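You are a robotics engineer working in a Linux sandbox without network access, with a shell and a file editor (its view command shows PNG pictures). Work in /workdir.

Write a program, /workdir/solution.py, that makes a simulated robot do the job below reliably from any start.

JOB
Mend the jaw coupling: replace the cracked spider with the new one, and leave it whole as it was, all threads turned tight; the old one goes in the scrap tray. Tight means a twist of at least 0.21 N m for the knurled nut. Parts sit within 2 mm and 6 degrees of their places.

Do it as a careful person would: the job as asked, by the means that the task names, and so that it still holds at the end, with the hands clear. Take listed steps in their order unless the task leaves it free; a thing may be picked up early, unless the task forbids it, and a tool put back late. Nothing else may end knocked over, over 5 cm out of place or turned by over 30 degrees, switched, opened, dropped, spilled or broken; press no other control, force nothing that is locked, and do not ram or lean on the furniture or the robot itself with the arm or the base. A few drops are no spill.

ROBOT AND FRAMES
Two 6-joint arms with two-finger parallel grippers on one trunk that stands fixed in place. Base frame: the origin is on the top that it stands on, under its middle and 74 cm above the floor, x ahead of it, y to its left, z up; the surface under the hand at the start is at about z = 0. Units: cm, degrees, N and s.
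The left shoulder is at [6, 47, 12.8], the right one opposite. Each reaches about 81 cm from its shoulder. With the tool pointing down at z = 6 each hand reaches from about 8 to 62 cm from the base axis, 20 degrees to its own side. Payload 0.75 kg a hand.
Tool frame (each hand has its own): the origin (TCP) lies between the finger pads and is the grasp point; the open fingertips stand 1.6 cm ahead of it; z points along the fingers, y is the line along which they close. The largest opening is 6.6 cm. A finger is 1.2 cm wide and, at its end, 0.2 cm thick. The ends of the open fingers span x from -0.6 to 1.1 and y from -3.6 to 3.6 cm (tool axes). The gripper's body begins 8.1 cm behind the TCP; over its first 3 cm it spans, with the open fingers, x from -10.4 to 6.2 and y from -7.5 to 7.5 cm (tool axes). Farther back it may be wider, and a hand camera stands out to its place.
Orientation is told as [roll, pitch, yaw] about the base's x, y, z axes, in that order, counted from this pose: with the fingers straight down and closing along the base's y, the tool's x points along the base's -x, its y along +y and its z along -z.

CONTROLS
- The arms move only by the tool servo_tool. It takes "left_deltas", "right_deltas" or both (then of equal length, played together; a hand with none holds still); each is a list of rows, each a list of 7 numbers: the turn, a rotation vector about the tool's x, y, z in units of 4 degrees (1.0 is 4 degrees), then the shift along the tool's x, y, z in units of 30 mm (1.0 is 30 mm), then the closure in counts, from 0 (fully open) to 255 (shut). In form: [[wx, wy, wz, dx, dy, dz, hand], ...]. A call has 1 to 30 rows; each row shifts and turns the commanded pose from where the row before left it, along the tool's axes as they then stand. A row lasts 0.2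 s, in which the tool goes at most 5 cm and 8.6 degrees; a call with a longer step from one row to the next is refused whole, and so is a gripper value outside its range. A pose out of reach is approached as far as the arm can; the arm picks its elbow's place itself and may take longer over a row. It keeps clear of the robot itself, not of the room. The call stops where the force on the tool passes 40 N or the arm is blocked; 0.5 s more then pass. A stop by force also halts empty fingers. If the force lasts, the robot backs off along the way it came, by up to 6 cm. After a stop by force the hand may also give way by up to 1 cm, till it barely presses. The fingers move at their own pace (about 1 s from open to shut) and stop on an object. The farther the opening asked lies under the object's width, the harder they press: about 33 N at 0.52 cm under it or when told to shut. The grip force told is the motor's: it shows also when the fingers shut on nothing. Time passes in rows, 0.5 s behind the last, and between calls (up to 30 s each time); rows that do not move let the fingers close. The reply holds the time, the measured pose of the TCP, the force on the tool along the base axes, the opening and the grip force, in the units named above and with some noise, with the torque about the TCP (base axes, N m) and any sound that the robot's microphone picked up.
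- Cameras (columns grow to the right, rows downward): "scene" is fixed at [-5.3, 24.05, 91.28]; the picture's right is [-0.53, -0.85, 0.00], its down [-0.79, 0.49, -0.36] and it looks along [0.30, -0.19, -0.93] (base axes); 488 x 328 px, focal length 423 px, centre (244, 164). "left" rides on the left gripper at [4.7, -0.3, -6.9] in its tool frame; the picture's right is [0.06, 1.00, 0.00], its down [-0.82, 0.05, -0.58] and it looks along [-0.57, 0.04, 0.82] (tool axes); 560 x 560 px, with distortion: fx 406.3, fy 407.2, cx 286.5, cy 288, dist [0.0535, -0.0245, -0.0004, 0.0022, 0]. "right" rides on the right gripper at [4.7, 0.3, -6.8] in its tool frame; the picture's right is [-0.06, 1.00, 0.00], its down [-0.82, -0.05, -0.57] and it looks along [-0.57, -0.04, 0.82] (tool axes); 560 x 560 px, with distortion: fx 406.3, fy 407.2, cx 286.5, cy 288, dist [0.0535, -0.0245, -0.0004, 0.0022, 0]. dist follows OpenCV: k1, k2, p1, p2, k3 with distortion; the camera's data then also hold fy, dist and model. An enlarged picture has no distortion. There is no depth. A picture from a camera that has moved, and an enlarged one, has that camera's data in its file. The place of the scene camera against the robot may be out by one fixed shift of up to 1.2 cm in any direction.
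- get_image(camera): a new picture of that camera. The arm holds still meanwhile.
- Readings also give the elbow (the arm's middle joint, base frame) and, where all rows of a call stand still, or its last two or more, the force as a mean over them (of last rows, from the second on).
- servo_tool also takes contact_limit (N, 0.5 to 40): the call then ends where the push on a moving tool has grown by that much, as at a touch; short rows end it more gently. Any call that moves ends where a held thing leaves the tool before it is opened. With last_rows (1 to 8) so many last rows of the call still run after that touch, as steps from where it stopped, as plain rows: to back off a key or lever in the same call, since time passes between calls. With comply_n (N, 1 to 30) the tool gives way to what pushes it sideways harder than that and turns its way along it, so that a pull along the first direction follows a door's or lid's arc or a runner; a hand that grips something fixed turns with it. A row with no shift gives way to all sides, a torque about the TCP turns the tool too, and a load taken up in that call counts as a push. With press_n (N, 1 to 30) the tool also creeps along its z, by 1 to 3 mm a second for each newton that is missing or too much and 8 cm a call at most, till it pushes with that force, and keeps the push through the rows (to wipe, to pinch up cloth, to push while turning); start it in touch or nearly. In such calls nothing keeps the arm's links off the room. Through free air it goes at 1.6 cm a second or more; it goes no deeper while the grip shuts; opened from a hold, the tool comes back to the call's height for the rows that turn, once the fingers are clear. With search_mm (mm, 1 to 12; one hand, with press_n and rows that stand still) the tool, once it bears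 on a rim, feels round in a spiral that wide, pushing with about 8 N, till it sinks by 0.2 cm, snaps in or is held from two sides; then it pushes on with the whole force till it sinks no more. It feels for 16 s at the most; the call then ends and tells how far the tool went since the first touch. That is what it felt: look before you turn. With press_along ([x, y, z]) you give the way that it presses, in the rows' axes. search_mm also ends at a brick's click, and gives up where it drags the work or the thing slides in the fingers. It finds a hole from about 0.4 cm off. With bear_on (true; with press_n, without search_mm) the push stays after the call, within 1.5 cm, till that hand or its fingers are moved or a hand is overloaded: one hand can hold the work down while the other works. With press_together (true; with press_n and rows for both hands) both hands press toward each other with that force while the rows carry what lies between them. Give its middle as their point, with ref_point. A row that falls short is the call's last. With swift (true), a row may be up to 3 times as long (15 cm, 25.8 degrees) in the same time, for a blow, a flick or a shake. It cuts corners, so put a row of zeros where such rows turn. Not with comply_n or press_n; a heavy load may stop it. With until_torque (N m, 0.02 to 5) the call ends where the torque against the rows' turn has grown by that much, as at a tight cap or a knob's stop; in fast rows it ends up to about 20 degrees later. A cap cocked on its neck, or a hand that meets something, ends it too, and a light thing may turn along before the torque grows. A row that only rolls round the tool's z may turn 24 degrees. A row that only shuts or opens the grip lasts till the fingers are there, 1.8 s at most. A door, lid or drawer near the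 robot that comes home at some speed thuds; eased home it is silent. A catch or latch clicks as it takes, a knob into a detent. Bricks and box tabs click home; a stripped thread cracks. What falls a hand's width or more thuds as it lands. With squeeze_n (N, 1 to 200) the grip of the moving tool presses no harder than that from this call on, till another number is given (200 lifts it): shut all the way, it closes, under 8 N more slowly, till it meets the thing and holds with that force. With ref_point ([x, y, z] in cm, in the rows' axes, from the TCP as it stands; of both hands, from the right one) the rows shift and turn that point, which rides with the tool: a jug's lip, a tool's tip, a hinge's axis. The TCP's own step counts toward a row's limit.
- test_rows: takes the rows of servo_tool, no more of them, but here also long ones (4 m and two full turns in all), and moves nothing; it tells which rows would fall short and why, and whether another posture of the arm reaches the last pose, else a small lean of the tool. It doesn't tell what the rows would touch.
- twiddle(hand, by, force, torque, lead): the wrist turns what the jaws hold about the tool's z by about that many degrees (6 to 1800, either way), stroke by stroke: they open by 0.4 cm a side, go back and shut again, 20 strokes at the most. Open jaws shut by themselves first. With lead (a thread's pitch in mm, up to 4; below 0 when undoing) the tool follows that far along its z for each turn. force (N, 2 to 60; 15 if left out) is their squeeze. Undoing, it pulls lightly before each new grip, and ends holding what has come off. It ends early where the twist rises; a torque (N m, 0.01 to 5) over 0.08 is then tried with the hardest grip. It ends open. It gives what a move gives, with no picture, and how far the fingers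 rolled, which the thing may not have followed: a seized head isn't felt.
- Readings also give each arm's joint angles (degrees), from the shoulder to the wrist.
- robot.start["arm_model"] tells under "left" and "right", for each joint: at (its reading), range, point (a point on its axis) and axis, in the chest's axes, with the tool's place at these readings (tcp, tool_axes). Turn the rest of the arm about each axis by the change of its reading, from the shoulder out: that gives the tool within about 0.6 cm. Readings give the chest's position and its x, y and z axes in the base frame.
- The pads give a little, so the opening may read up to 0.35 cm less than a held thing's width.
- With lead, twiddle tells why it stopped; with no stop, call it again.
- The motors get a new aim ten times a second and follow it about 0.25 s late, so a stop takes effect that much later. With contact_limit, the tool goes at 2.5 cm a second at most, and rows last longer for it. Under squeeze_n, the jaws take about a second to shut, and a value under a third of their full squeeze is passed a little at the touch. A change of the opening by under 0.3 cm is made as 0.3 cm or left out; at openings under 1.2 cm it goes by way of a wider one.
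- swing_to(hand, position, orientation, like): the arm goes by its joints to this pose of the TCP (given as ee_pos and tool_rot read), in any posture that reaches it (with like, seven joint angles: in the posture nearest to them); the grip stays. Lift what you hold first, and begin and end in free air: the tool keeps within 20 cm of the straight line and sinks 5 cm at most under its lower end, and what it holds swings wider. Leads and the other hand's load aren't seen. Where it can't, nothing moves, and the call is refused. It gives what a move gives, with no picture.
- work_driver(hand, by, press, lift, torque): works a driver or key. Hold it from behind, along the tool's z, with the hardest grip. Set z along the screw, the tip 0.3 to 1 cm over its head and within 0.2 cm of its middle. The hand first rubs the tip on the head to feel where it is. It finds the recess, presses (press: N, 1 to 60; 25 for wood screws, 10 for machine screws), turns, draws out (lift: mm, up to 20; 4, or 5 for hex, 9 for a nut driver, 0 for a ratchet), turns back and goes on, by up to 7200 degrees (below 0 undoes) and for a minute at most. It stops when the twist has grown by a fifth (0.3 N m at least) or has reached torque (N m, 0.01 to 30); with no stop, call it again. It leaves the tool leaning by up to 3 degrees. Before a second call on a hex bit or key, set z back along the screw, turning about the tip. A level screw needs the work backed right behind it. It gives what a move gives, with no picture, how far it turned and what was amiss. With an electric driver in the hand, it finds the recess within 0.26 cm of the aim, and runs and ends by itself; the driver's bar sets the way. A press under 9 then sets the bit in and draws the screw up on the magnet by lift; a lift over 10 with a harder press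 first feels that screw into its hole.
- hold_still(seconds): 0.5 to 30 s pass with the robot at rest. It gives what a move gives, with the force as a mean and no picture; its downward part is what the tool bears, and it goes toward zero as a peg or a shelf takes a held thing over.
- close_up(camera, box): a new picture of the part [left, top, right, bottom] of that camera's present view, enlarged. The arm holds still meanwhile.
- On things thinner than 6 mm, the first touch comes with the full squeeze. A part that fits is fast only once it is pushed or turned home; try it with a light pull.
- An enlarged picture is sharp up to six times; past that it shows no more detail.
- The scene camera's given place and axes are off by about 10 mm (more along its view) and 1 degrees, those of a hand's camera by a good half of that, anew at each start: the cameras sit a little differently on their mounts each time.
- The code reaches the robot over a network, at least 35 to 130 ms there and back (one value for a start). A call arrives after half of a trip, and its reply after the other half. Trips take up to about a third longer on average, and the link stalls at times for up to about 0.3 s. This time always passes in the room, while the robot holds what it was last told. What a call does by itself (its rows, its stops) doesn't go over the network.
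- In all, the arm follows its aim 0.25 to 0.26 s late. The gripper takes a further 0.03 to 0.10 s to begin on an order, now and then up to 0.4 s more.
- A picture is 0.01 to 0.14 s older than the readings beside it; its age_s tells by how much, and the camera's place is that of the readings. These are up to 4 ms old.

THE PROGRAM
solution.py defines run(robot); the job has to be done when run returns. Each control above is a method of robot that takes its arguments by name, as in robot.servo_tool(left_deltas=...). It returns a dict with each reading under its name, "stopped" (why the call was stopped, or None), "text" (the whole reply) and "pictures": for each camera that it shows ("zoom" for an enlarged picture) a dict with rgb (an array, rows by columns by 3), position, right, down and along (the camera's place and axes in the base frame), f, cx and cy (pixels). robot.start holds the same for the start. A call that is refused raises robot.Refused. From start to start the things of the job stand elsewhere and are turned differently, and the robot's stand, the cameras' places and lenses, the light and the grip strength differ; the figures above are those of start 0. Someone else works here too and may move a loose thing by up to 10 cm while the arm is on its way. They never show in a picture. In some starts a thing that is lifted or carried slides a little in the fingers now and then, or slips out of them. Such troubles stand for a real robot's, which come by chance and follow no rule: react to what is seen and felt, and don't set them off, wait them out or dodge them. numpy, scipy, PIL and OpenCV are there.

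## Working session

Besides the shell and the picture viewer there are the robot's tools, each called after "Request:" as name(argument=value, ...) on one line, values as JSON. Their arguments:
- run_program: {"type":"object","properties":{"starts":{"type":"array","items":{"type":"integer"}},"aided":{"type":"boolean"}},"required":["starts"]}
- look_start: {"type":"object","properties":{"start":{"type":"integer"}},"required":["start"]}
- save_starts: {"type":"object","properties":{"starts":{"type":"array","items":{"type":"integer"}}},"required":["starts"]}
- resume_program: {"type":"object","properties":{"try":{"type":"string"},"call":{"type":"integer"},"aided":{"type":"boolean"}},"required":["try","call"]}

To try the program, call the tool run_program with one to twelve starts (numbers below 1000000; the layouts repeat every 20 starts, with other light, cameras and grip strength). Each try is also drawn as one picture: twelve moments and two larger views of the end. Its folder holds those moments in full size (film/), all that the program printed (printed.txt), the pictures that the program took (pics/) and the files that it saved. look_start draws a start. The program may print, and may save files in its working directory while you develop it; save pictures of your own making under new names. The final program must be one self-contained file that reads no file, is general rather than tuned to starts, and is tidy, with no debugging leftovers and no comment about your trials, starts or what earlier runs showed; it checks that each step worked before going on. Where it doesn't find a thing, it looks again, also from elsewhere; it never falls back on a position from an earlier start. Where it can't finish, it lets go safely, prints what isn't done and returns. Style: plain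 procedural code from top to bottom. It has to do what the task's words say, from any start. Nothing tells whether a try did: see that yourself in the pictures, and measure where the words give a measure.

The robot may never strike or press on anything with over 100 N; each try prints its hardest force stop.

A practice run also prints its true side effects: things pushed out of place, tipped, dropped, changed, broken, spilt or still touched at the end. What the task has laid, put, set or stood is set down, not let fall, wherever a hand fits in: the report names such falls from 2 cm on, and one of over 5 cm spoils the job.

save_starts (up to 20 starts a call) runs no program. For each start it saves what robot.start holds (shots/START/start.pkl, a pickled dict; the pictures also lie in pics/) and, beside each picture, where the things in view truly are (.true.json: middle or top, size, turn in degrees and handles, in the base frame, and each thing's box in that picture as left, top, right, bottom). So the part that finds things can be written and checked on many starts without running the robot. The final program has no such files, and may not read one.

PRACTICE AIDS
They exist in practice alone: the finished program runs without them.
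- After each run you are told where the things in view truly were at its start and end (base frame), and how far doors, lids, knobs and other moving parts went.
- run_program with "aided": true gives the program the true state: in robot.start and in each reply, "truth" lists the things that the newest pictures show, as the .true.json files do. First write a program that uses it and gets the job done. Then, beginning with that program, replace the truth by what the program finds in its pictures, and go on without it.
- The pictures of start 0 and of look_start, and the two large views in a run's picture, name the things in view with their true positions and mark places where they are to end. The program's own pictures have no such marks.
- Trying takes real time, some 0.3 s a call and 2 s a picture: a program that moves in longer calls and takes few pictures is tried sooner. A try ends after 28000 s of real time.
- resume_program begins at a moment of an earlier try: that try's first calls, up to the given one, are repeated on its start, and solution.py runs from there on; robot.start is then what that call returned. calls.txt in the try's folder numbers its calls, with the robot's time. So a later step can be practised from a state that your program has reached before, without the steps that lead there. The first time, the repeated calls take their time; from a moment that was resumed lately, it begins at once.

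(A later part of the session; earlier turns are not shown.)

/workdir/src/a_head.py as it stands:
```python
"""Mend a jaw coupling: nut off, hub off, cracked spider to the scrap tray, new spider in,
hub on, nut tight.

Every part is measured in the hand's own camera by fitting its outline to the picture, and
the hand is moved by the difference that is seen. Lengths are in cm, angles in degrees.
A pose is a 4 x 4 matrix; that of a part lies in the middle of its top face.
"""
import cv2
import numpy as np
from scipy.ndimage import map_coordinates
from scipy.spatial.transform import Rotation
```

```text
[557 692s] hover_over cracked spider
[562 701s]  see_part -> cracked spider q 0.79/88 [19.56 18.46  1.88] yaw 27.9 tilt 0.3 TRUE [19.8, 18.0, 1.2] -63.0 0
[562 701s] hover_over -> left yaw -62 lean 0
The coupling is mended. The nut took a twist of 0.33 N m.
[567 710s] end; cpu 16

start 33: the program ran to its end; ended at 765 s after 626 calls; force stops 0; side effects: none; picture: runs/019_start33/film.png
truly, at the start (base frame, cm): new spider middle [37.6, -21.3, 0.8], turned -178.0 degrees; upper coupling hub middle [29.0, -10.0, 9.4], turned -90.0 degrees; knurled nut middle [29.0, -10.0, 11.7], turned -90.0 degrees; cracked spider middle [29.0, -10.0, 8.2], turned -90.0 degrees; scrap top [31.8, 11.8, 0.4], turned -76.0 degrees; scrap tray middle [31.8, 11.8, 1.5], turned -76.0 degrees; leaflet middle [55.0, -6.7, 13.3], turned -96.0 degrees
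truly, at the end (base frame, cm): new spider middle [29.0, -10.1, 8.2], turned 150.0 degrees; upper coupling hub middle [29.0, -10.0, 9.4], turned -91.0 degrees; knurled nut middle [29.0, -10.0, 11.7], turned 159.0 degrees; cracked spider middle [31.0, 12.4, 1.2], turned -40.0 degrees; scrap top [31.5, 12.2, 0.4], turned -77.0 degrees; scrap tray middle [31.5, 12.2, 1.5], turned -77.0 degrees
.06]
[562 658s]  fit_fixture -> q 0.95/1 [29.53 -9.06 12.6 ] yaw -5.2 tilt 0.0
[562 658s]  see_part -> nut q 0.98/1 [29.47 -9.04 12.49] yaw -4.9 tilt 0.7 TRUE [29.0, -10.0, 11.9] 95.0 0
[564 660s]  settle -> n=2 [-0.04 -0.03 -0.02] [-0.5  0.4 -0.2]
[566 663s]  grip_nut -> 12.49 op 2.81
[569 678s]  roll -> -300 q6 150.3 op 2.81 T [-0.03, -0.2, 0.06] F [3.3, 3.9, -0.7] at [29.53 -9.06 13.05]
[573 684s]  fit_fixture -> q 0.95/1 [29.54 -9.1  12.59] yaw -5.3 tilt 0.0
[573 684s]  see_part -> nut q 0.93/1 [29.47 -9.04 12.37] yaw -4.9 tilt 1.0 TRUE [29.0, -10.0, 11.8] 154.0 0
[578 689s]  settle -> n=5 [0.07 0.03 0.06] [ 0.5 -0.2 -0.3]
[580 692s]  grip_nut -> 12.37 op 2.81
[583 706s]  roll -> -300 q6 150.3 op 2.81 T [0.07, 0.1, 0.08] F [-0.3, -4.1, -0.9] at [29.53 -9.1  13.01]
[587 712s]  fit_fixture -> q 0.93/1 [29.44 -9.01 12.61] yaw -5.2 tilt 0.1
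[587 712s]  see_part -> nut q 0.99/1 [29.47 -9.04 12.28] yaw -4.9 tilt 1.1 TRUE [29.0, -10.0, 11.7] -146.0 0
[590 715s]  settle -> n=3 [-0.04 -0.   -0.02] [-0.5  0.4 -0.4]
[592 717s]  grip_nut -> 12.28 op 2.81
[593 722s]  !! servo_tool stopped in row 13 (right hand): the torque grew by the amount asked; the commanded pose is now the measured one ['stopped in row 13 (right hand): the torque grew by the amount asked; the commanded pose is now the measured one']
[593 722s]  roll -> -300 q6 -96.7 op 2.81 T [-0.02, 0.01, -0.38] F [-0.8, -0.4, 3.3] at [29.47 -9.08 13.04]
[593 722s] tighten CKPT
[597 727s]  feel_twist -> 0.04 op 4.73
[598 728s]  feel_twist -> 0.04 op 4.73
[599 729s]  feel_twist -> 0.05 op 4.73
[600 730s]  feel_twist -> 0.07 op 4.73
[603 732s]  fit_fixture -> q 0.97/1 [29.58 -9.13 12.62] yaw -5.2 tilt 0.3
[603 732s]  see_part -> nut q 0.96/1 [29.49 -8.99 12.29] yaw -4.9 tilt 1.0 TRUE [29.0, -10.0, 11.7] 161.0 0
[605 734s]  settle -> n=2 [-0.01  0.03 -0.05] [-0.3  0.2  0.1]
[607 737s]  grip_nut -> 12.29 op 2.87
[608 738s]  feel_twist -> 0.45 op 2.87
[609 739s]  feel_twist -> 0.49 op 2.87
[614 745s] hover_over nut
[616 746s]  fit_fixture -> q 0.98/1 [29.54 -9.12 12.56] yaw -5.3 tilt 0.4
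[616 746s]  see_part -> nut q 0.92/1 [29.53 -8.98 12.23] yaw -4.9 tilt 0.7 TRUE [29.0, -10.0, 11.7] 159.0 0
[616 746s] hover_over -> right yaw 59 lean 0
[616 746s] hover_over cracked spider
[621 756s]  see_part -> cracked spider q 0.90/88 [32.29 13.5   1.98] yaw 44.7 tilt 0.2 TRUE [31.0, 12.4, 1.2] -40.0 0
[621 756s] hover_over -> left yaw -46 lean 0
The coupling is mended. The nut took a twist of 0.42 N m.
[626 765s] end; cpu 15

start 34: the program ran to its end; ended at 736 s after 620 calls; force stops 0; side effects: none; picture: runs/019_start34/film.png
truly, at the start (base frame, cm): new spider middle [34.0, -18.9, 0.8], turned -19.0 degrees; upper coupling hub middle [29.0, 0.0, 9.4], turned -90.0 degrees; knurled nut middle [29.0, 0.0, 11.7], turned -90.0 degrees; cracked spider middle [29.0, 0.0, 8.2], turned -90.0 degrees; scrap top [33.9, 21.1, 0.4], turned -112.0 degrees; scrap tray middle [33.9, 21.1, 1.5], turned -112.0 degrees; leaflet middle [52.8, -13.6, 13.3], turned -82.0 degrees
truly, at the end (base frame, cm): new spider middle [29.0, -0.1, 8.2], turned -30.0 degrees; upper coupling hub middle [29.0, 0.0, 9.4], turned -89.0 degrees; knurled nut middle [29.0, 0.0, 11.7], turned 135.0 degrees; cracked spider middle [33.3, 21.4, 1.2], turned -47.0 degrees; scrap top [33.7, 21.4, 0.4], turned -111.0 degrees; scrap tray middle [33.7, 21.4, 1.5], turned -111.0 degrees; leaflet middle [52.8, -13.6, 13.3], turned -82.0 degrees
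.8 T [-0.18, 0.19, 0.05] F [3.2, -4.4, 0.1] at [29.16  0.68 13.09]
[559 652s]  fit_fixture -> q 0.95/1 [29.15  0.63 12.56] yaw 0.4 tilt 0.0
[559 652s]  see_part -> nut q 0.97/1 [29.19  0.67 12.41] yaw -0.1 tilt 0.3 TRUE [29.0, 0.0, 11.8] 147.0 0
[561 654s]  settle -> n=2 [ 0.01 -0.03  0.07] [-0.  -0.2 -0.5]
[563 656s]  grip_nut -> 12.41 op 2.8
[566 671s]  roll -> -300 q6 -151.3 op 2.82 T [0.17, -0.1, 0.07] F [0.0, 1.7, 1.9] at [29.19  0.63 12.95]
[570 677s]  fit_fixture -> q 0.95/1 [29.21  0.64 12.62] yaw 0.3 tilt 0.0
[570 677s]  see_part -> nut q 0.99/1 [29.18  0.68 12.31] yaw -0.1 tilt 0.6 TRUE [29.0, 0.0, 11.7] -153.0 0
[572 679s]  settle -> n=2 [ 0.04 -0.03 -0.12] [ 0.6  0.4 -0. ]
[574 681s]  grip_nut -> 12.31 op 2.8
[575 685s]  !! servo_tool stopped in row 16 (left hand): the torque grew by the amount asked; the commanded pose is now the measured one ['stopped in row 16 (left hand): the torque grew by the amount asked; the commanded pose is now the measured one']
[575 685s]  roll -> -300 q6 78.1 op 2.82 T [-0.02, 0.0, -0.42] F [-0.3, 1.1, 1.2] at [29.28  0.66 13.18]
[575 685s] tighten CKPT
[579 689s]  feel_twist -> 0.08 op 4.72
[580 690s]  feel_twist -> 0.06 op 4.72
[581 692s]  feel_twist -> 0.07 op 4.72
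[582 693s]  feel_twist -> 0.05 op 4.72
[586 696s]  fit_fixture -> q 0.99/1 [29.25  0.6  12.54] yaw 0.3 tilt 0.6
[586 696s]  see_part -> nut q 0.98/1 [29.16  0.62 12.33] yaw -0.1 tilt 0.6 TRUE [29.0, 0.0, 11.7] 135.0 0
[592 701s]  settle -> n=6 [0.07 0.   0.02] [0.1 0.1 0.2]
[594 704s]  grip_nut -> 12.33 op 2.88
[595 705s]  feel_twist -> 0.20 op 2.88
[596 706s]  feel_twist -> 0.02 op 2.86
[597 707s]  feel_twist -> 0.07 op 2.84
[598 708s]  feel_twist -> 0.10 op 2.84
[599 710s]  feel_twist -> 0.19 op 2.84
[600 711s]  feel_twist -> 0.23 op 2.82
[601 712s]  feel_twist -> 0.27 op 2.82
[602 713s]  feel_twist -> 0.34 op 2.8
[603 714s]  feel_twist -> 0.40 op 2.8
[604 715s]  feel_twist -> 0.38 op 2.82
[605 717s]  feel_twist -> 0.47 op 2.82
[610 722s] hover_over nut
[612 723s]  fit_fixture -> q 0.98/1 [29.14  0.57 12.54] yaw 0.0 tilt 0.2
[612 723s]  see_part -> nut q 0.97/1 [29.17  0.63 12.31] yaw -0.1 tilt 0.8 TRUE [29.0, 0.0, 11.7] 135.0 0
[612 723s] hover_over -> left yaw -63 lean 5
[612 723s] hover_over cracked spider
[615 727s]  see_part -> cracked spider q 0.76/88 [32.96 21.78  1.99] yaw 45.2 tilt 0.3 TRUE [33.3, 21.4, 1.2] -47.0 0
[615 727s] hover_over -> left yaw -46 lean 0
The coupling is mended. The nut took a twist of 0.37 N m.
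[620 736s] end; cpu 14

start 35: the program ran to its end; ended at 835 s after 713 calls; force stops 0; side effects: none; picture: runs/019_start35/film.png
truly, at the start (base frame, cm): new spider middle [33.3, -20.7, 0.8], turned 167.0 degrees; upper coupling hub middle [34.0, -5.0, 9.4], turned -90.0 degrees; knurled nut middle [34.0, -5.0, 11.7], turned -90.0 degrees; cracked spider middle [34.0, -5.0, 8.2], turned -90.0 degrees; scrap top [27.3, 22.7, 0.4], turned -89.0 degrees; scrap tray middle [27.3, 22.7, 1.5], turned -89.0 degrees; leaflet middle [64.6, 0.4, 13.3], turned -98.0 degrees
truly, at the end (base frame, cm): upper coupling hub middle [34.0, -5.0, 9.4], turned 149.0 degrees; knurled nut middle [34.0, -5.0, 11.7], turned 125.0 degrees; cracked spider middle [26.7, 23.3, 1.2], turned 12.0 degrees; scrap top [26.8, 22.4, 0.4], turned -89.0 degrees; scrap tray middle [26.8, 22.4, 1.5], turned -89.0 degrees
 yaw 2.6 tilt 0.2
[658 768s]  see_part -> nut q 0.99/1 [34.91 -6.73 12.22] yaw -17.8 tilt 0.6 TRUE [34.0, -5.0, 11.7] 128.0 0
[658 768s] hover_over -> right yaw 69 lean 0
[658 768s] run_down CKPT
[661 774s]  settle -> n=3 [-0.01  0.02 -0.14] [-0.5  0.3  0.3]
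[662 774s]  fit_fixture -> q 0.96/1 [34.94 -6.82 12.52] yaw 2.8 tilt 0.3
[662 774s]  see_part -> nut q 0.98/1 [34.84 -6.8  12.29] yaw -17.8 tilt 0.7 TRUE [34.0, -5.0, 11.7] 128.0 0
[663 775s]  settle -> n=1 [ 0.04  0.01 -0.06] [-0.3  0.5  0.4]
[665 777s]  climb -> True n=2 to [34.91 -6.82 13.3 ] at [34.91 -6.76 13.39]
[666 778s]  settle -> n=1 [-0.03 -0.04  0.13] [ 0.1 -0.1  0.1]
[668 780s]  grip_nut -> 12.29 op 2.9
[669 781s]  !! servo_tool stopped in row 2 (right hand): the torque grew by the amount asked; the commanded pose is now the measured one ['stopped in row 2 (right hand): the torque grew by the amount asked; the commanded pose is now the measured one']
[669 781s]  roll -> -300 q6 -146.4 op 2.85 T [-0.29, -0.02, -0.1] F [0.8, 2.2, 1.3] at [34.95 -6.77 12.96]
[669 781s] tighten CKPT
[673 786s]  feel_twist -> 0.07 op 4.67
[674 787s]  feel_twist -> 0.03 op 4.67
[675 788s]  feel_twist -> 0.03 op 4.67
[676 789s]  feel_twist -> 0.03 op 4.67
[679 791s]  fit_fixture -> q 0.97/1 [34.89 -6.85 12.63] yaw 2.7 tilt 0.2
[679 791s]  see_part -> nut q 0.99/1 [34.86 -6.75 12.3 ] yaw -17.8 tilt 0.9 TRUE [34.0, -5.0, 11.7] 131.0 0
[682 794s]  settle -> n=3 [-0.03  0.01  0.04] [-0.3 -0.   0.1]
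[684 796s]  grip_nut -> 12.30 op 2.88
[685 798s]  feel_twist -> 0.12 op 2.88
[686 799s]  feel_twist -> 0.18 op 2.88
[687 800s]  feel_twist -> 0.16 op 2.88
[688 801s]  feel_twist -> 0.20 op 2.88
[689 802s]  feel_twist -> 0.12 op 2.85
[690 803s]  feel_twist -> 0.11 op 2.83
[691 804s]  feel_twist -> 0.16 op 2.83
[692 806s]  feel_twist -> 0.20 op 2.83
[693 807s]  feel_twist -> 0.25 op 2.83
[694 808s]  feel_twist -> 0.32 op 2.83
[695 809s]  feel_twist -> 0.36 op 2.83
[696 810s]  feel_twist -> 0.41 op 2.81
[701 817s] hover_over nut
[703 818s]  fit_fixture -> q 0.97/1 [34.9  -6.83 12.59] yaw 2.6 tilt 0.2
[703 818s]  see_part -> nut q 0.97/1 [34.91 -6.73 12.23] yaw -17.8 tilt 0.7 TRUE [34.0, -5.0, 11.7] 125.0 0
[703 818s] hover_over -> right yaw 69 lean 0
[703 818s] hover_over cracked spider
[708 827s]  see_part -> cracked spider q 0.85/46 [27.04 21.25  1.88] yaw 45.5 tilt 0.3 TRUE [26.7, 23.3, 1.2] 12.0 0
[708 827s] hover_over -> left yaw -45 lean 0
The coupling is mended. The nut took a twist of 0.35 N m.
[713 834s] end; cpu 14

start 36: the program ran to its end; ended at 7036 s after 4004 calls; force stops 0; side effects: none; picture: runs/019_start36/film.png
truly, at the start (base frame, cm): new spider middle [20.0, -16.0, 0.8], turned 148.0 degrees; upper coupling hub middle [29.0, -5.0, 9.4], turned -90.0 degrees; knurled nut middle [29.0, -5.0, 11.7], turned -90.0 degrees; cracked spider middle [29.0, -5.0, 8.2], turned -90.0 degrees; scrap top [14.4, 16.5, 0.4], turned -66.0 degrees; scrap tray middle [14.4, 16.5, 1.5], turned -66.0 degrees; leaflet middle [57.0, -1.5, 13.3], turned -84.0 degrees
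truly, at the end (base frame, cm): new spider middle [29.0, -5.0, 8.2], turned 88.0 degrees; upper coupling hub middle [29.0, -5.0, 9.4], turned -94.0 degrees; knurled nut middle [29.0, -5.1, 11.7], turned 94.0 degrees; cracked spider middle [13.6, 16.4, 1.2], turned -73.0 degrees; scrap top [14.0, 16.7, 0.4], turned -66.0 degrees; scrap tray middle [14.0, 16.7, 1.5], turned -66.0 degrees
ure -> q 1.00/1 [28.63 -4.85 12.66] yaw -2.5 tilt 0.7
[3972 7006s]  see_part -> nut q 0.94/1 [28.54 -4.76 12.2 ] yaw 57.2 tilt 0.8 TRUE [29.0, -5.0, 11.7] 93.0 180
[3972 7006s] hover_over -> right yaw 62 lean 0
[3972 7006s] pick_up nut
[3974 7008s]  settle -> n=2 [-0.06  0.01  0.08] [-0.1  0.2  0.4]
[3975 7008s]  fit_fixture -> q 0.98/1 [28.52 -4.77 12.58] yaw -2.9 tilt 0.1
[3975 7008s]  see_part -> nut q 0.99/1 [28.54 -4.77 12.24] yaw 57.2 tilt 0.5 TRUE [29.0, -5.0, 11.7] 93.0 180
[3975 7008s]  settle -> n=0 [-0.12  0.    0.  ] [0.2 0.2 0.1]
[3978 7011s]  climb -> True n=3 to [28.63 -4.59 12.94] at [28.58 -4.59 12.94]
[3978 7011s]  settle -> n=0 [ 0.06 -0.    0.01] [0.1 0.  0.2]
[3979 7011s]  fit_fixture -> q 0.97/1 [28.53 -4.79 12.58] yaw -2.8 tilt 0.1
[3979 7011s]  see_part -> nut q 0.98/1 [28.55 -4.77 12.26] yaw 57.2 tilt 0.5 TRUE [29.0, -5.0, 11.7] 93.0 180
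[3986 7018s]  climb -> True n=5 to [28.59 -4.56 15.07] at [28.63 -4.58 15.13] part [28.54 -4.77 14.65] yaw 57.3 tilt 0.7
[3986 7018s] pick_up -> opening 2.83
[3986 7018s] put_on_shaft CKPT
[3988 7019s]  see_in_hand -> q 0.90/1 op 2.83 [0.2  0.01 0.51] at [28.67 -4.83 15.25] yaw 57.3 tilt 0.7 TRUE [29.1, -5.1, 14.7] 94.0 180
[3988 7019s]  fit_fixture -> q 0.98/1 [28.61 -4.8  12.6 ] yaw -2.5 tilt 0.1
[3988 7019s]  measure_at_shaft -> [ 0.06 -0.03 15.25] yaw 57.1 tilt 0.8 op 2.83
[3990 7021s]  settle -> n=2 [-0.   -0.01 -0.04] [-0.4  0.7  0.1]
[3992 7023s]  settle -> n=2 [-0.   -0.06  0.07] [-0.5 -0.1  0.1]
[3993 7023s]  see_in_hand -> q 0.90/1 op 2.83 [0.21 0.01 0.49] at [28.54 -4.69 14.11] yaw 57.2 tilt 0.4 TRUE [29.0, -5.0, 13.5] 94.0 179
[3993 7023s]  fit_fixture -> q 0.98/1 [28.49 -4.76 12.57] yaw -2.8 tilt 0.0
[3993 7023s]  measure_at_shaft -> [ 0.05  0.07 14.14] yaw 57.2 tilt 0.4 op 2.83
[3996 7026s]  climb -> True n=3 to [28.65 -4.6  13.49] at [28.62 -4.61 13.29] part [28.51 -4.79 12.8 ] yaw 57.3 tilt 0.3
[3997 7026s]  see_in_hand -> q 0.91/1 op 2.83 [0.22 0.01 0.48] at [28.53 -4.81 12.81] yaw 57.3 tilt 0.1 TRUE [29.0, -5.1, 12.2] 94.0 179
[3997 7026s]  fit_fixture -> q 0.97/1 [28.56 -4.81 12.6 ] yaw -2.8 tilt 0.0
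[3997 7026s]  measure_at_shaft -> [-0.03  0.   12.81] yaw 57.4 tilt 0.1 op 2.83
[3998 7026s]  climb -> True n=1 to [28.66 -4.6  12.98] at [28.6  -4.59 12.94] part [28.48 -4.77 12.46] yaw 57.5 tilt 0.1
Stopped: it did not work in many tries. Not done: put back the nut and turn it tight; make sure that the cracked spider lies in the tray; draw the hands clear.
[4004 7036s] end; cpu 51

start 39: the program ran to its end; ended at 791 s after 639 calls; force stops 0; side effects: none; picture: runs/019_start39/film.png
truly, at the start (base frame, cm): new spider middle [29.4, -22.2, 0.8], turned -67.0 degrees; upper coupling hub middle [29.0, 5.0, 9.4], turned -90.0 degrees; knurled nut middle [29.0, 5.0, 11.7], turned -90.0 degrees; cracked spider middle [29.0, 5.0, 8.2], turned -90.0 degrees; scrap top [24.7, 26.6, 0.4], turned -93.0 degrees; scrap tray middle [24.7, 26.6, 1.5], turned -93.0 degrees; leaflet middle [51.7, 11.0, 13.3], turned -102.0 degrees
truly, at the end (base frame, cm): new spider middle [29.0, 4.9, 8.2], turned -31.0 degrees; upper coupling hub middle [29.0, 5.0, 9.4], turned -91.0 degrees; knurled nut middle [29.0, 5.0, 11.7], turned 94.0 degrees; cracked spider middle [24.3, 26.4, 1.2], turned -45.0 degrees; scrap top [24.4, 26.3, 0.4], turned -93.0 degrees; scrap tray middle [24.4, 26.3, 1.5], turned -93.0 degrees
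8.32  4.2  13.19]
[574 693s]  fit_fixture -> q 0.86/1 [28.47  4.18 12.6 ] yaw -0.1 tilt 0.0
[574 693s]  see_part -> nut q 0.98/1 [28.52  4.23 12.52] yaw -0.1 tilt 0.9 TRUE [29.0, 5.0, 11.9] 89.0 0
[580 699s]  settle -> n=6 [ 0.    0.05 -0.03] [-0.1 -0.  -0.3]
[582 702s]  grip_nut -> 12.52 op 2.81
[583 708s]  roll -> -300 q6 -150.5 op 2.81 T [0.08, -0.11, 0.07] F [2.3, -4.8, 0.2] at [28.44  4.16 13.04]
[587 714s]  fit_fixture -> q 0.88/1 [28.49  4.16 12.61] yaw -0.1 tilt 0.0
[587 714s]  see_part -> nut q 1.00/1 [28.52  4.24 12.41] yaw -0.1 tilt 1.0 TRUE [29.0, 5.0, 11.8] 149.0 0
[593 720s]  settle -> n=6 [-0.13 -0.05  0.01] [0.1 0.2 0.2]
[595 722s]  grip_nut -> 12.41 op 2.81
[598 736s]  roll -> -300 q6 -150.4 op 2.81 T [0.24, -0.05, 0.05] F [-2.5, 4.1, 2.4] at [28.39  4.24 13.  ]
[602 743s]  fit_fixture -> q 0.84/1 [28.55  4.2  12.59] yaw -0.3 tilt 0.1
[602 743s]  see_part -> nut q 1.00/1 [28.52  4.24 12.3 ] yaw -0.1 tilt 0.9 TRUE [29.0, 5.0, 11.7] -151.0 0
[605 746s]  settle -> n=3 [ 0.03 -0.03  0.01] [ 0.3 -0.1 -0.6]
[607 748s]  grip_nut -> 12.30 op 2.81
[608 754s]  !! servo_tool stopped in row 25 (left hand): the torque grew by the amount asked; the commanded pose is now the measured one ['stopped in row 25 (left hand): the torque grew by the amount asked; the commanded pose is now the measured one']
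[608 754s]  roll -> -300 q6 37.1 op 2.81 T [-0.04, 0.05, -0.42] F [0.4, -1.4, -0.3] at [28.35  4.22 13.02]
[608 754s] tighten CKPT
[612 758s]  feel_twist -> 0.05 op 4.71
[613 760s]  feel_twist -> 0.04 op 4.71
[614 761s]  feel_twist -> 0.05 op 4.71
[615 762s]  feel_twist -> 0.03 op 4.71
[618 764s]  fit_fixture -> q 0.92/1 [28.29  4.21 12.58] yaw -0.4 tilt 0.6
[618 764s]  see_part -> nut q 0.98/1 [28.57  4.18 12.29] yaw -0.1 tilt 0.6 TRUE [29.0, 5.0, 11.7] 95.0 0
[620 767s]  settle -> n=2 [-0.02  0.   -0.02] [-0.2 -0.3 -0.2]
[622 769s]  grip_nut -> 12.29 op 2.85
[623 770s]  feel_twist -> 0.43 op 2.85
[624 771s]  feel_twist -> 0.52 op 2.85
[629 778s] hover_over nut
[631 778s]  fit_fixture -> q 0.90/1 [28.49  4.26 12.56] yaw -0.4 tilt 0.1
[631 778s]  see_part -> nut q 1.00/1 [28.51  4.17 12.27] yaw -0.1 tilt 0.8 TRUE [29.0, 5.0, 11.7] 94.0 0
[631 778s] hover_over -> left yaw -62 lean 0
[631 778s] hover_over cracked spider
[634 783s]  see_part -> cracked spider q 0.89/88 [23.84 25.6   2.01] yaw 45.0 tilt 0.4 TRUE [24.3, 26.4, 1.2] -45.0 0
[634 783s] hover_over -> left yaw -45 lean 0
The coupling is mended. The nut took a twist of 0.44 N m.
[639 791s] end; cpu 17
```

```bash
cd /workdir && ls && ls runs | tail -30 && wc -l src/*.py && cat build.sh && cat dev/hooks.py
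```

```text
build.sh
dev
pics
runs
shots
solution.py
src
start0
015_start3
016_start0
016_start1
017_start0
017_start1
017_start8
018_start1
018_start10
018_start11
018_start12
018_start18
018_start2
018_start3
018_start4
018_start5
018_start6
018_start7
018_start9
019_start20
019_start22
019_start23
019_start24
019_start25
019_start28
019_start29
019_start33
019_start34
019_start35
019_start36
019_start39
   58 src/a_const.py
   12 src/a_head.py
   53 src/b_geom.py
  239 src/c_pics.py
  214 src/d_motion.py
  258 src/e_look.py
  506 src/f_task.py
 1340 total
#!/bin/bash
# build.sh [final | dev [experiment.py]]
cd /workdir
cat src/a_head.py src/a_const.py src/b_geom.py src/c_pics.py src/d_motion.py src/e_look.py src/f_task.py > solution.py
if [ "$1" != final ]; then cat dev/hooks.py >> solution.py; [ -n "$2" ] && cat $2 >> solution.py; fi
python -c "import ast;ast.parse(open('solution.py').read())" && wc -l solution.py


# ======== DEV HOOKS
import pickle as _pk, traceback as _tb, time as _time
np.set_printoptions(suppress=True, linewidth=200)
_D = dict(n=0, t=0, looks=[], truth=None, depth=0, calls=0)
def _f(M):
    if M is None: return 'None'
    return f"{M[:3,3].round(2)} yaw {heading(M[:3,0]):.1f} tilt {tilt_of(M):.1f}"
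def _log(*a): print(f"[{_D['calls']} {_D['t']:.0f}s]" + ' ' * _D['depth'], *a)
def _truth(name):
    key = {'nut': 'knurled nut', 'upper hub': 'upper coupling hub', 'tray': 'scrap tray'}.get(name, name)
    for t in _D['truth'] or []:
        if t['name'] == key: return f"TRUE {t['centre']} {t['yaw']} {t['tilt']}"
    return ''
class _Robot:
    def __init__(s, r): s.r = r; s.start = r.start; s.Refused = r.Refused
    def __getattr__(s, k):
        def call(**kw):
            rep = getattr(s.r, k)(**kw); _D['calls'] += 1
            _D['t'] = rep.get('time', _D['t'])
            if rep.get('pictures'):
                _D['truth'] = rep.get('truth'); _D['pic'] = list(rep['pictures'].values())[0]
            extra = [l for l in rep['text'].split('\n') if not l.startswith(('left_', 'right_', 'time', 'chest', 'left joints', 'right joints'))]
            if k not in ('get_image', 'close_up') and (rep.get('stopped') or k != 'servo_tool' or 'reach' in rep['text'] or 'eard' in rep['text'] or 'ound' in rep['text']):
                _log('!!', k, rep.get('stopped'), extra)
            _D['rep'] = rep
            return rep
        return call
def _wrap(name, before=None, after=None):
    fn = globals()[name]
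    def w(*a, **k):
        c0 = _D['calls']
        if before: _log(name, before(*a, **k)); _D['depth'] += 1
        try: r = fn(*a, **k)
        finally:
            if before: _D['depth'] -= 1
        if after:
            s = after(r, _D['calls'] - c0, *a, **k)
            if s is not None: _log(name, '->', s)
        return r
    globals()[name] = w
def _look_after(v, n, arm):
    p = {k: x for k, x in _D['pic'].items() if k != 'rgb'}
    p['png'] = cv2.imencode('.png', _D['pic']['rgb'])[1]
    _D['looks'].append(dict(call=_D['calls'], pic=p, arm={k: (x.copy() if hasattr(x, 'copy') else x) for k, x in arm.items()}, truth=_D['truth'],
                            face=world.get('open_face'), fixture=world.get('fixture'), poses=dict(world['poses'])))
_wrap('look', after=_look_after)
_q = []
_fit0 = fit
def fit(*a, **k):
    r = _fit0(*a, **k); _q.append(r[1]); return r
def _qs():
    s = f"q {max(_q):.2f}/{len(_q)}" if _q else ''; _q.clear(); return s
def _err(arm, goal):
    e = difference(true_pose(arm), goal); return f"{e[3:].round(2)} {np.degrees(e[:3]).round(1)}"
_wrap('calibrate_camera', after=lambda r, n, arm: (arm['side'], _qs(), difference(arm['given_mount'], arm['mount']).round(3).tolist()))
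_wrap('fit_fixture', after=lambda r, n, v, s, face, d: f"{_qs()} " + ('None' if r is None else f"{_f(r @ shift(z=12.6))}"))
_wrap('meet_fixture', before=lambda arm, g: (arm['side'], _f(g)), after=lambda r, n, arm, g: (r, arm['offset'].round(2).tolist(), np.degrees(difference(np.eye(4), arm['skew'])[:3]).round(1).tolist()))
_see0 = see_part
def see_part(arm, part, guess):
    n = len(_D['looks']); M = _see0(arm, part, guess); _D['looks'][n].update(part=part['name'], guess=guess, result=M); return M
_wrap('see_part', after=lambda r, n, arm, part, g: f"{part['name']} {_qs()} {_f(r)} {_truth(part['name'])}")
_wrap('see_in_hand', after=lambda r, n, arm: f"{_qs()} op {arm['opening']} {arm['in_hand'][:3,3].round(2)} at {_f(held_pose(arm))} {_truth(arm['holds']['name'])}")
_wrap('see_tray', after=lambda r, n, v, g: f"{_f(r[0])} {r[1]:.2f} {_truth('tray')}")
_wrap('settle', after=lambda r, n, arm, goal, *a, **k: f"n={n} {_err(arm, goal)}")
_wrap('climb', after=lambda r, n, arm, h, **k: f"{r} n={n} to {h.round(2)} at {true_pose(arm)[:3,3].round(2)}" + (f" part {_f(held_pose(arm))}" if arm['holds'] else ''))
_wrap('survey', after=lambda r, n: ({k: _f(M) for k, M in world['poses'].items()}, len(world['tall'])))
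_wrap('free_spot', after=lambda r, n, *a: r)
_wrap('roll', after=lambda r, n, arm, angle, *a, **k: f"{angle:.0f} q6 {arm['joints'][6]} op {arm['opening']} T {r[arm['side'] + '_torque']} F {r[arm['side'] + '_ft_force']} at {true_pose(arm)[:3,3].round(2)}" if arm['closure'] == 255 else None)
_wrap('hover_over', before=lambda part, t: part['name'], after=lambda r, n, part, t: f"{r[0]['side']} yaw {yaw_of(true_pose(r[0])):.0f} lean {r[0]['lean']:.0f}")
_wrap('pick_up', before=lambda arm, part, M: part['name'], after=lambda r, n, arm, *a: f"opening {arm['opening']}")
for _n in ('put_in_tray', 'unscrew'): _wrap(_n, before=lambda arm: arm['side'])
_wrap('measure_at_shaft', after=lambda r, n, arm: f"{(r[:3,3]-world['fixture'][:3,3]).round(2)} yaw {heading(r[:3,0]):.1f} tilt {tilt_of(r):.1f} op {arm['opening']}")
_wrap('set_down', before=lambda arm, p, *a: p.round(1))
def _ckpt(*a, **k):
    _pk.dump({k: x for k, x in world.items() if k != 'robot'}, open(f"ckpt_{_D['calls']}.pkl", 'wb')); return 'CKPT'
for _n in ('take_off', 'put_on', 'put_on_shaft', 'run_down', 'tighten'): _wrap(_n, before=_ckpt)
_wrap('feel_twist', after=lambda r, n, arm: f"{r:.2f} op {arm['opening']}")
_wrap('grip_nut', after=lambda r, n, arm, *a, **k: f"{r:.2f} op {arm['opening']}")
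_V = True
_run0 = run
def _restore(robot, path):
    world.clear(); world.update(_pk.load(open(path, 'rb'))); world['robot'] = robot
    for arm in world['arms']:
        if arm['holds']: arm['holds'] = [p for p in (NUT, HUB, OLD, NEW) if p['name'] == arm['holds']['name']][0]
def run(robot):
    robot = _Robot(robot)
    try: (globals().get('_experiment') or _run0)(robot)
    except Exception: print(_tb.format_exc())
    finally:
        _pk.dump(_D['looks'], open('looks.pkl', 'wb')); _ckpt(); _log('end; cpu', round(_time.process_time()))
def _resume(robot, run, ckpt, call=None):
    import glob
    d = glob.glob(f'/workdir/runs/{run:03d}_*')[0]
    _restore(robot, f'{d}/ckpt_{ckpt}.pkl'); _D['calls'] = call or ckpt
    robot.start = dict(robot.start); robot.start.setdefault('chest position', [0, 0, 12.8])
    if call:
        l = [l for l in _pk.load(open(d + '/looks.pkl', 'rb')) if l['call'] == call][0]
        arm = [a for a in world['arms'] if a['side'] == l['arm']['side']][0]
        arm.update(l['arm']); world.update(poses=l['poses'], open_face=l['face'])
        if arm['holds']: arm['holds'] = [p for p in (NUT, HUB, OLD, NEW) if p['name'] == arm['holds']['name']][0]
        return arm
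```

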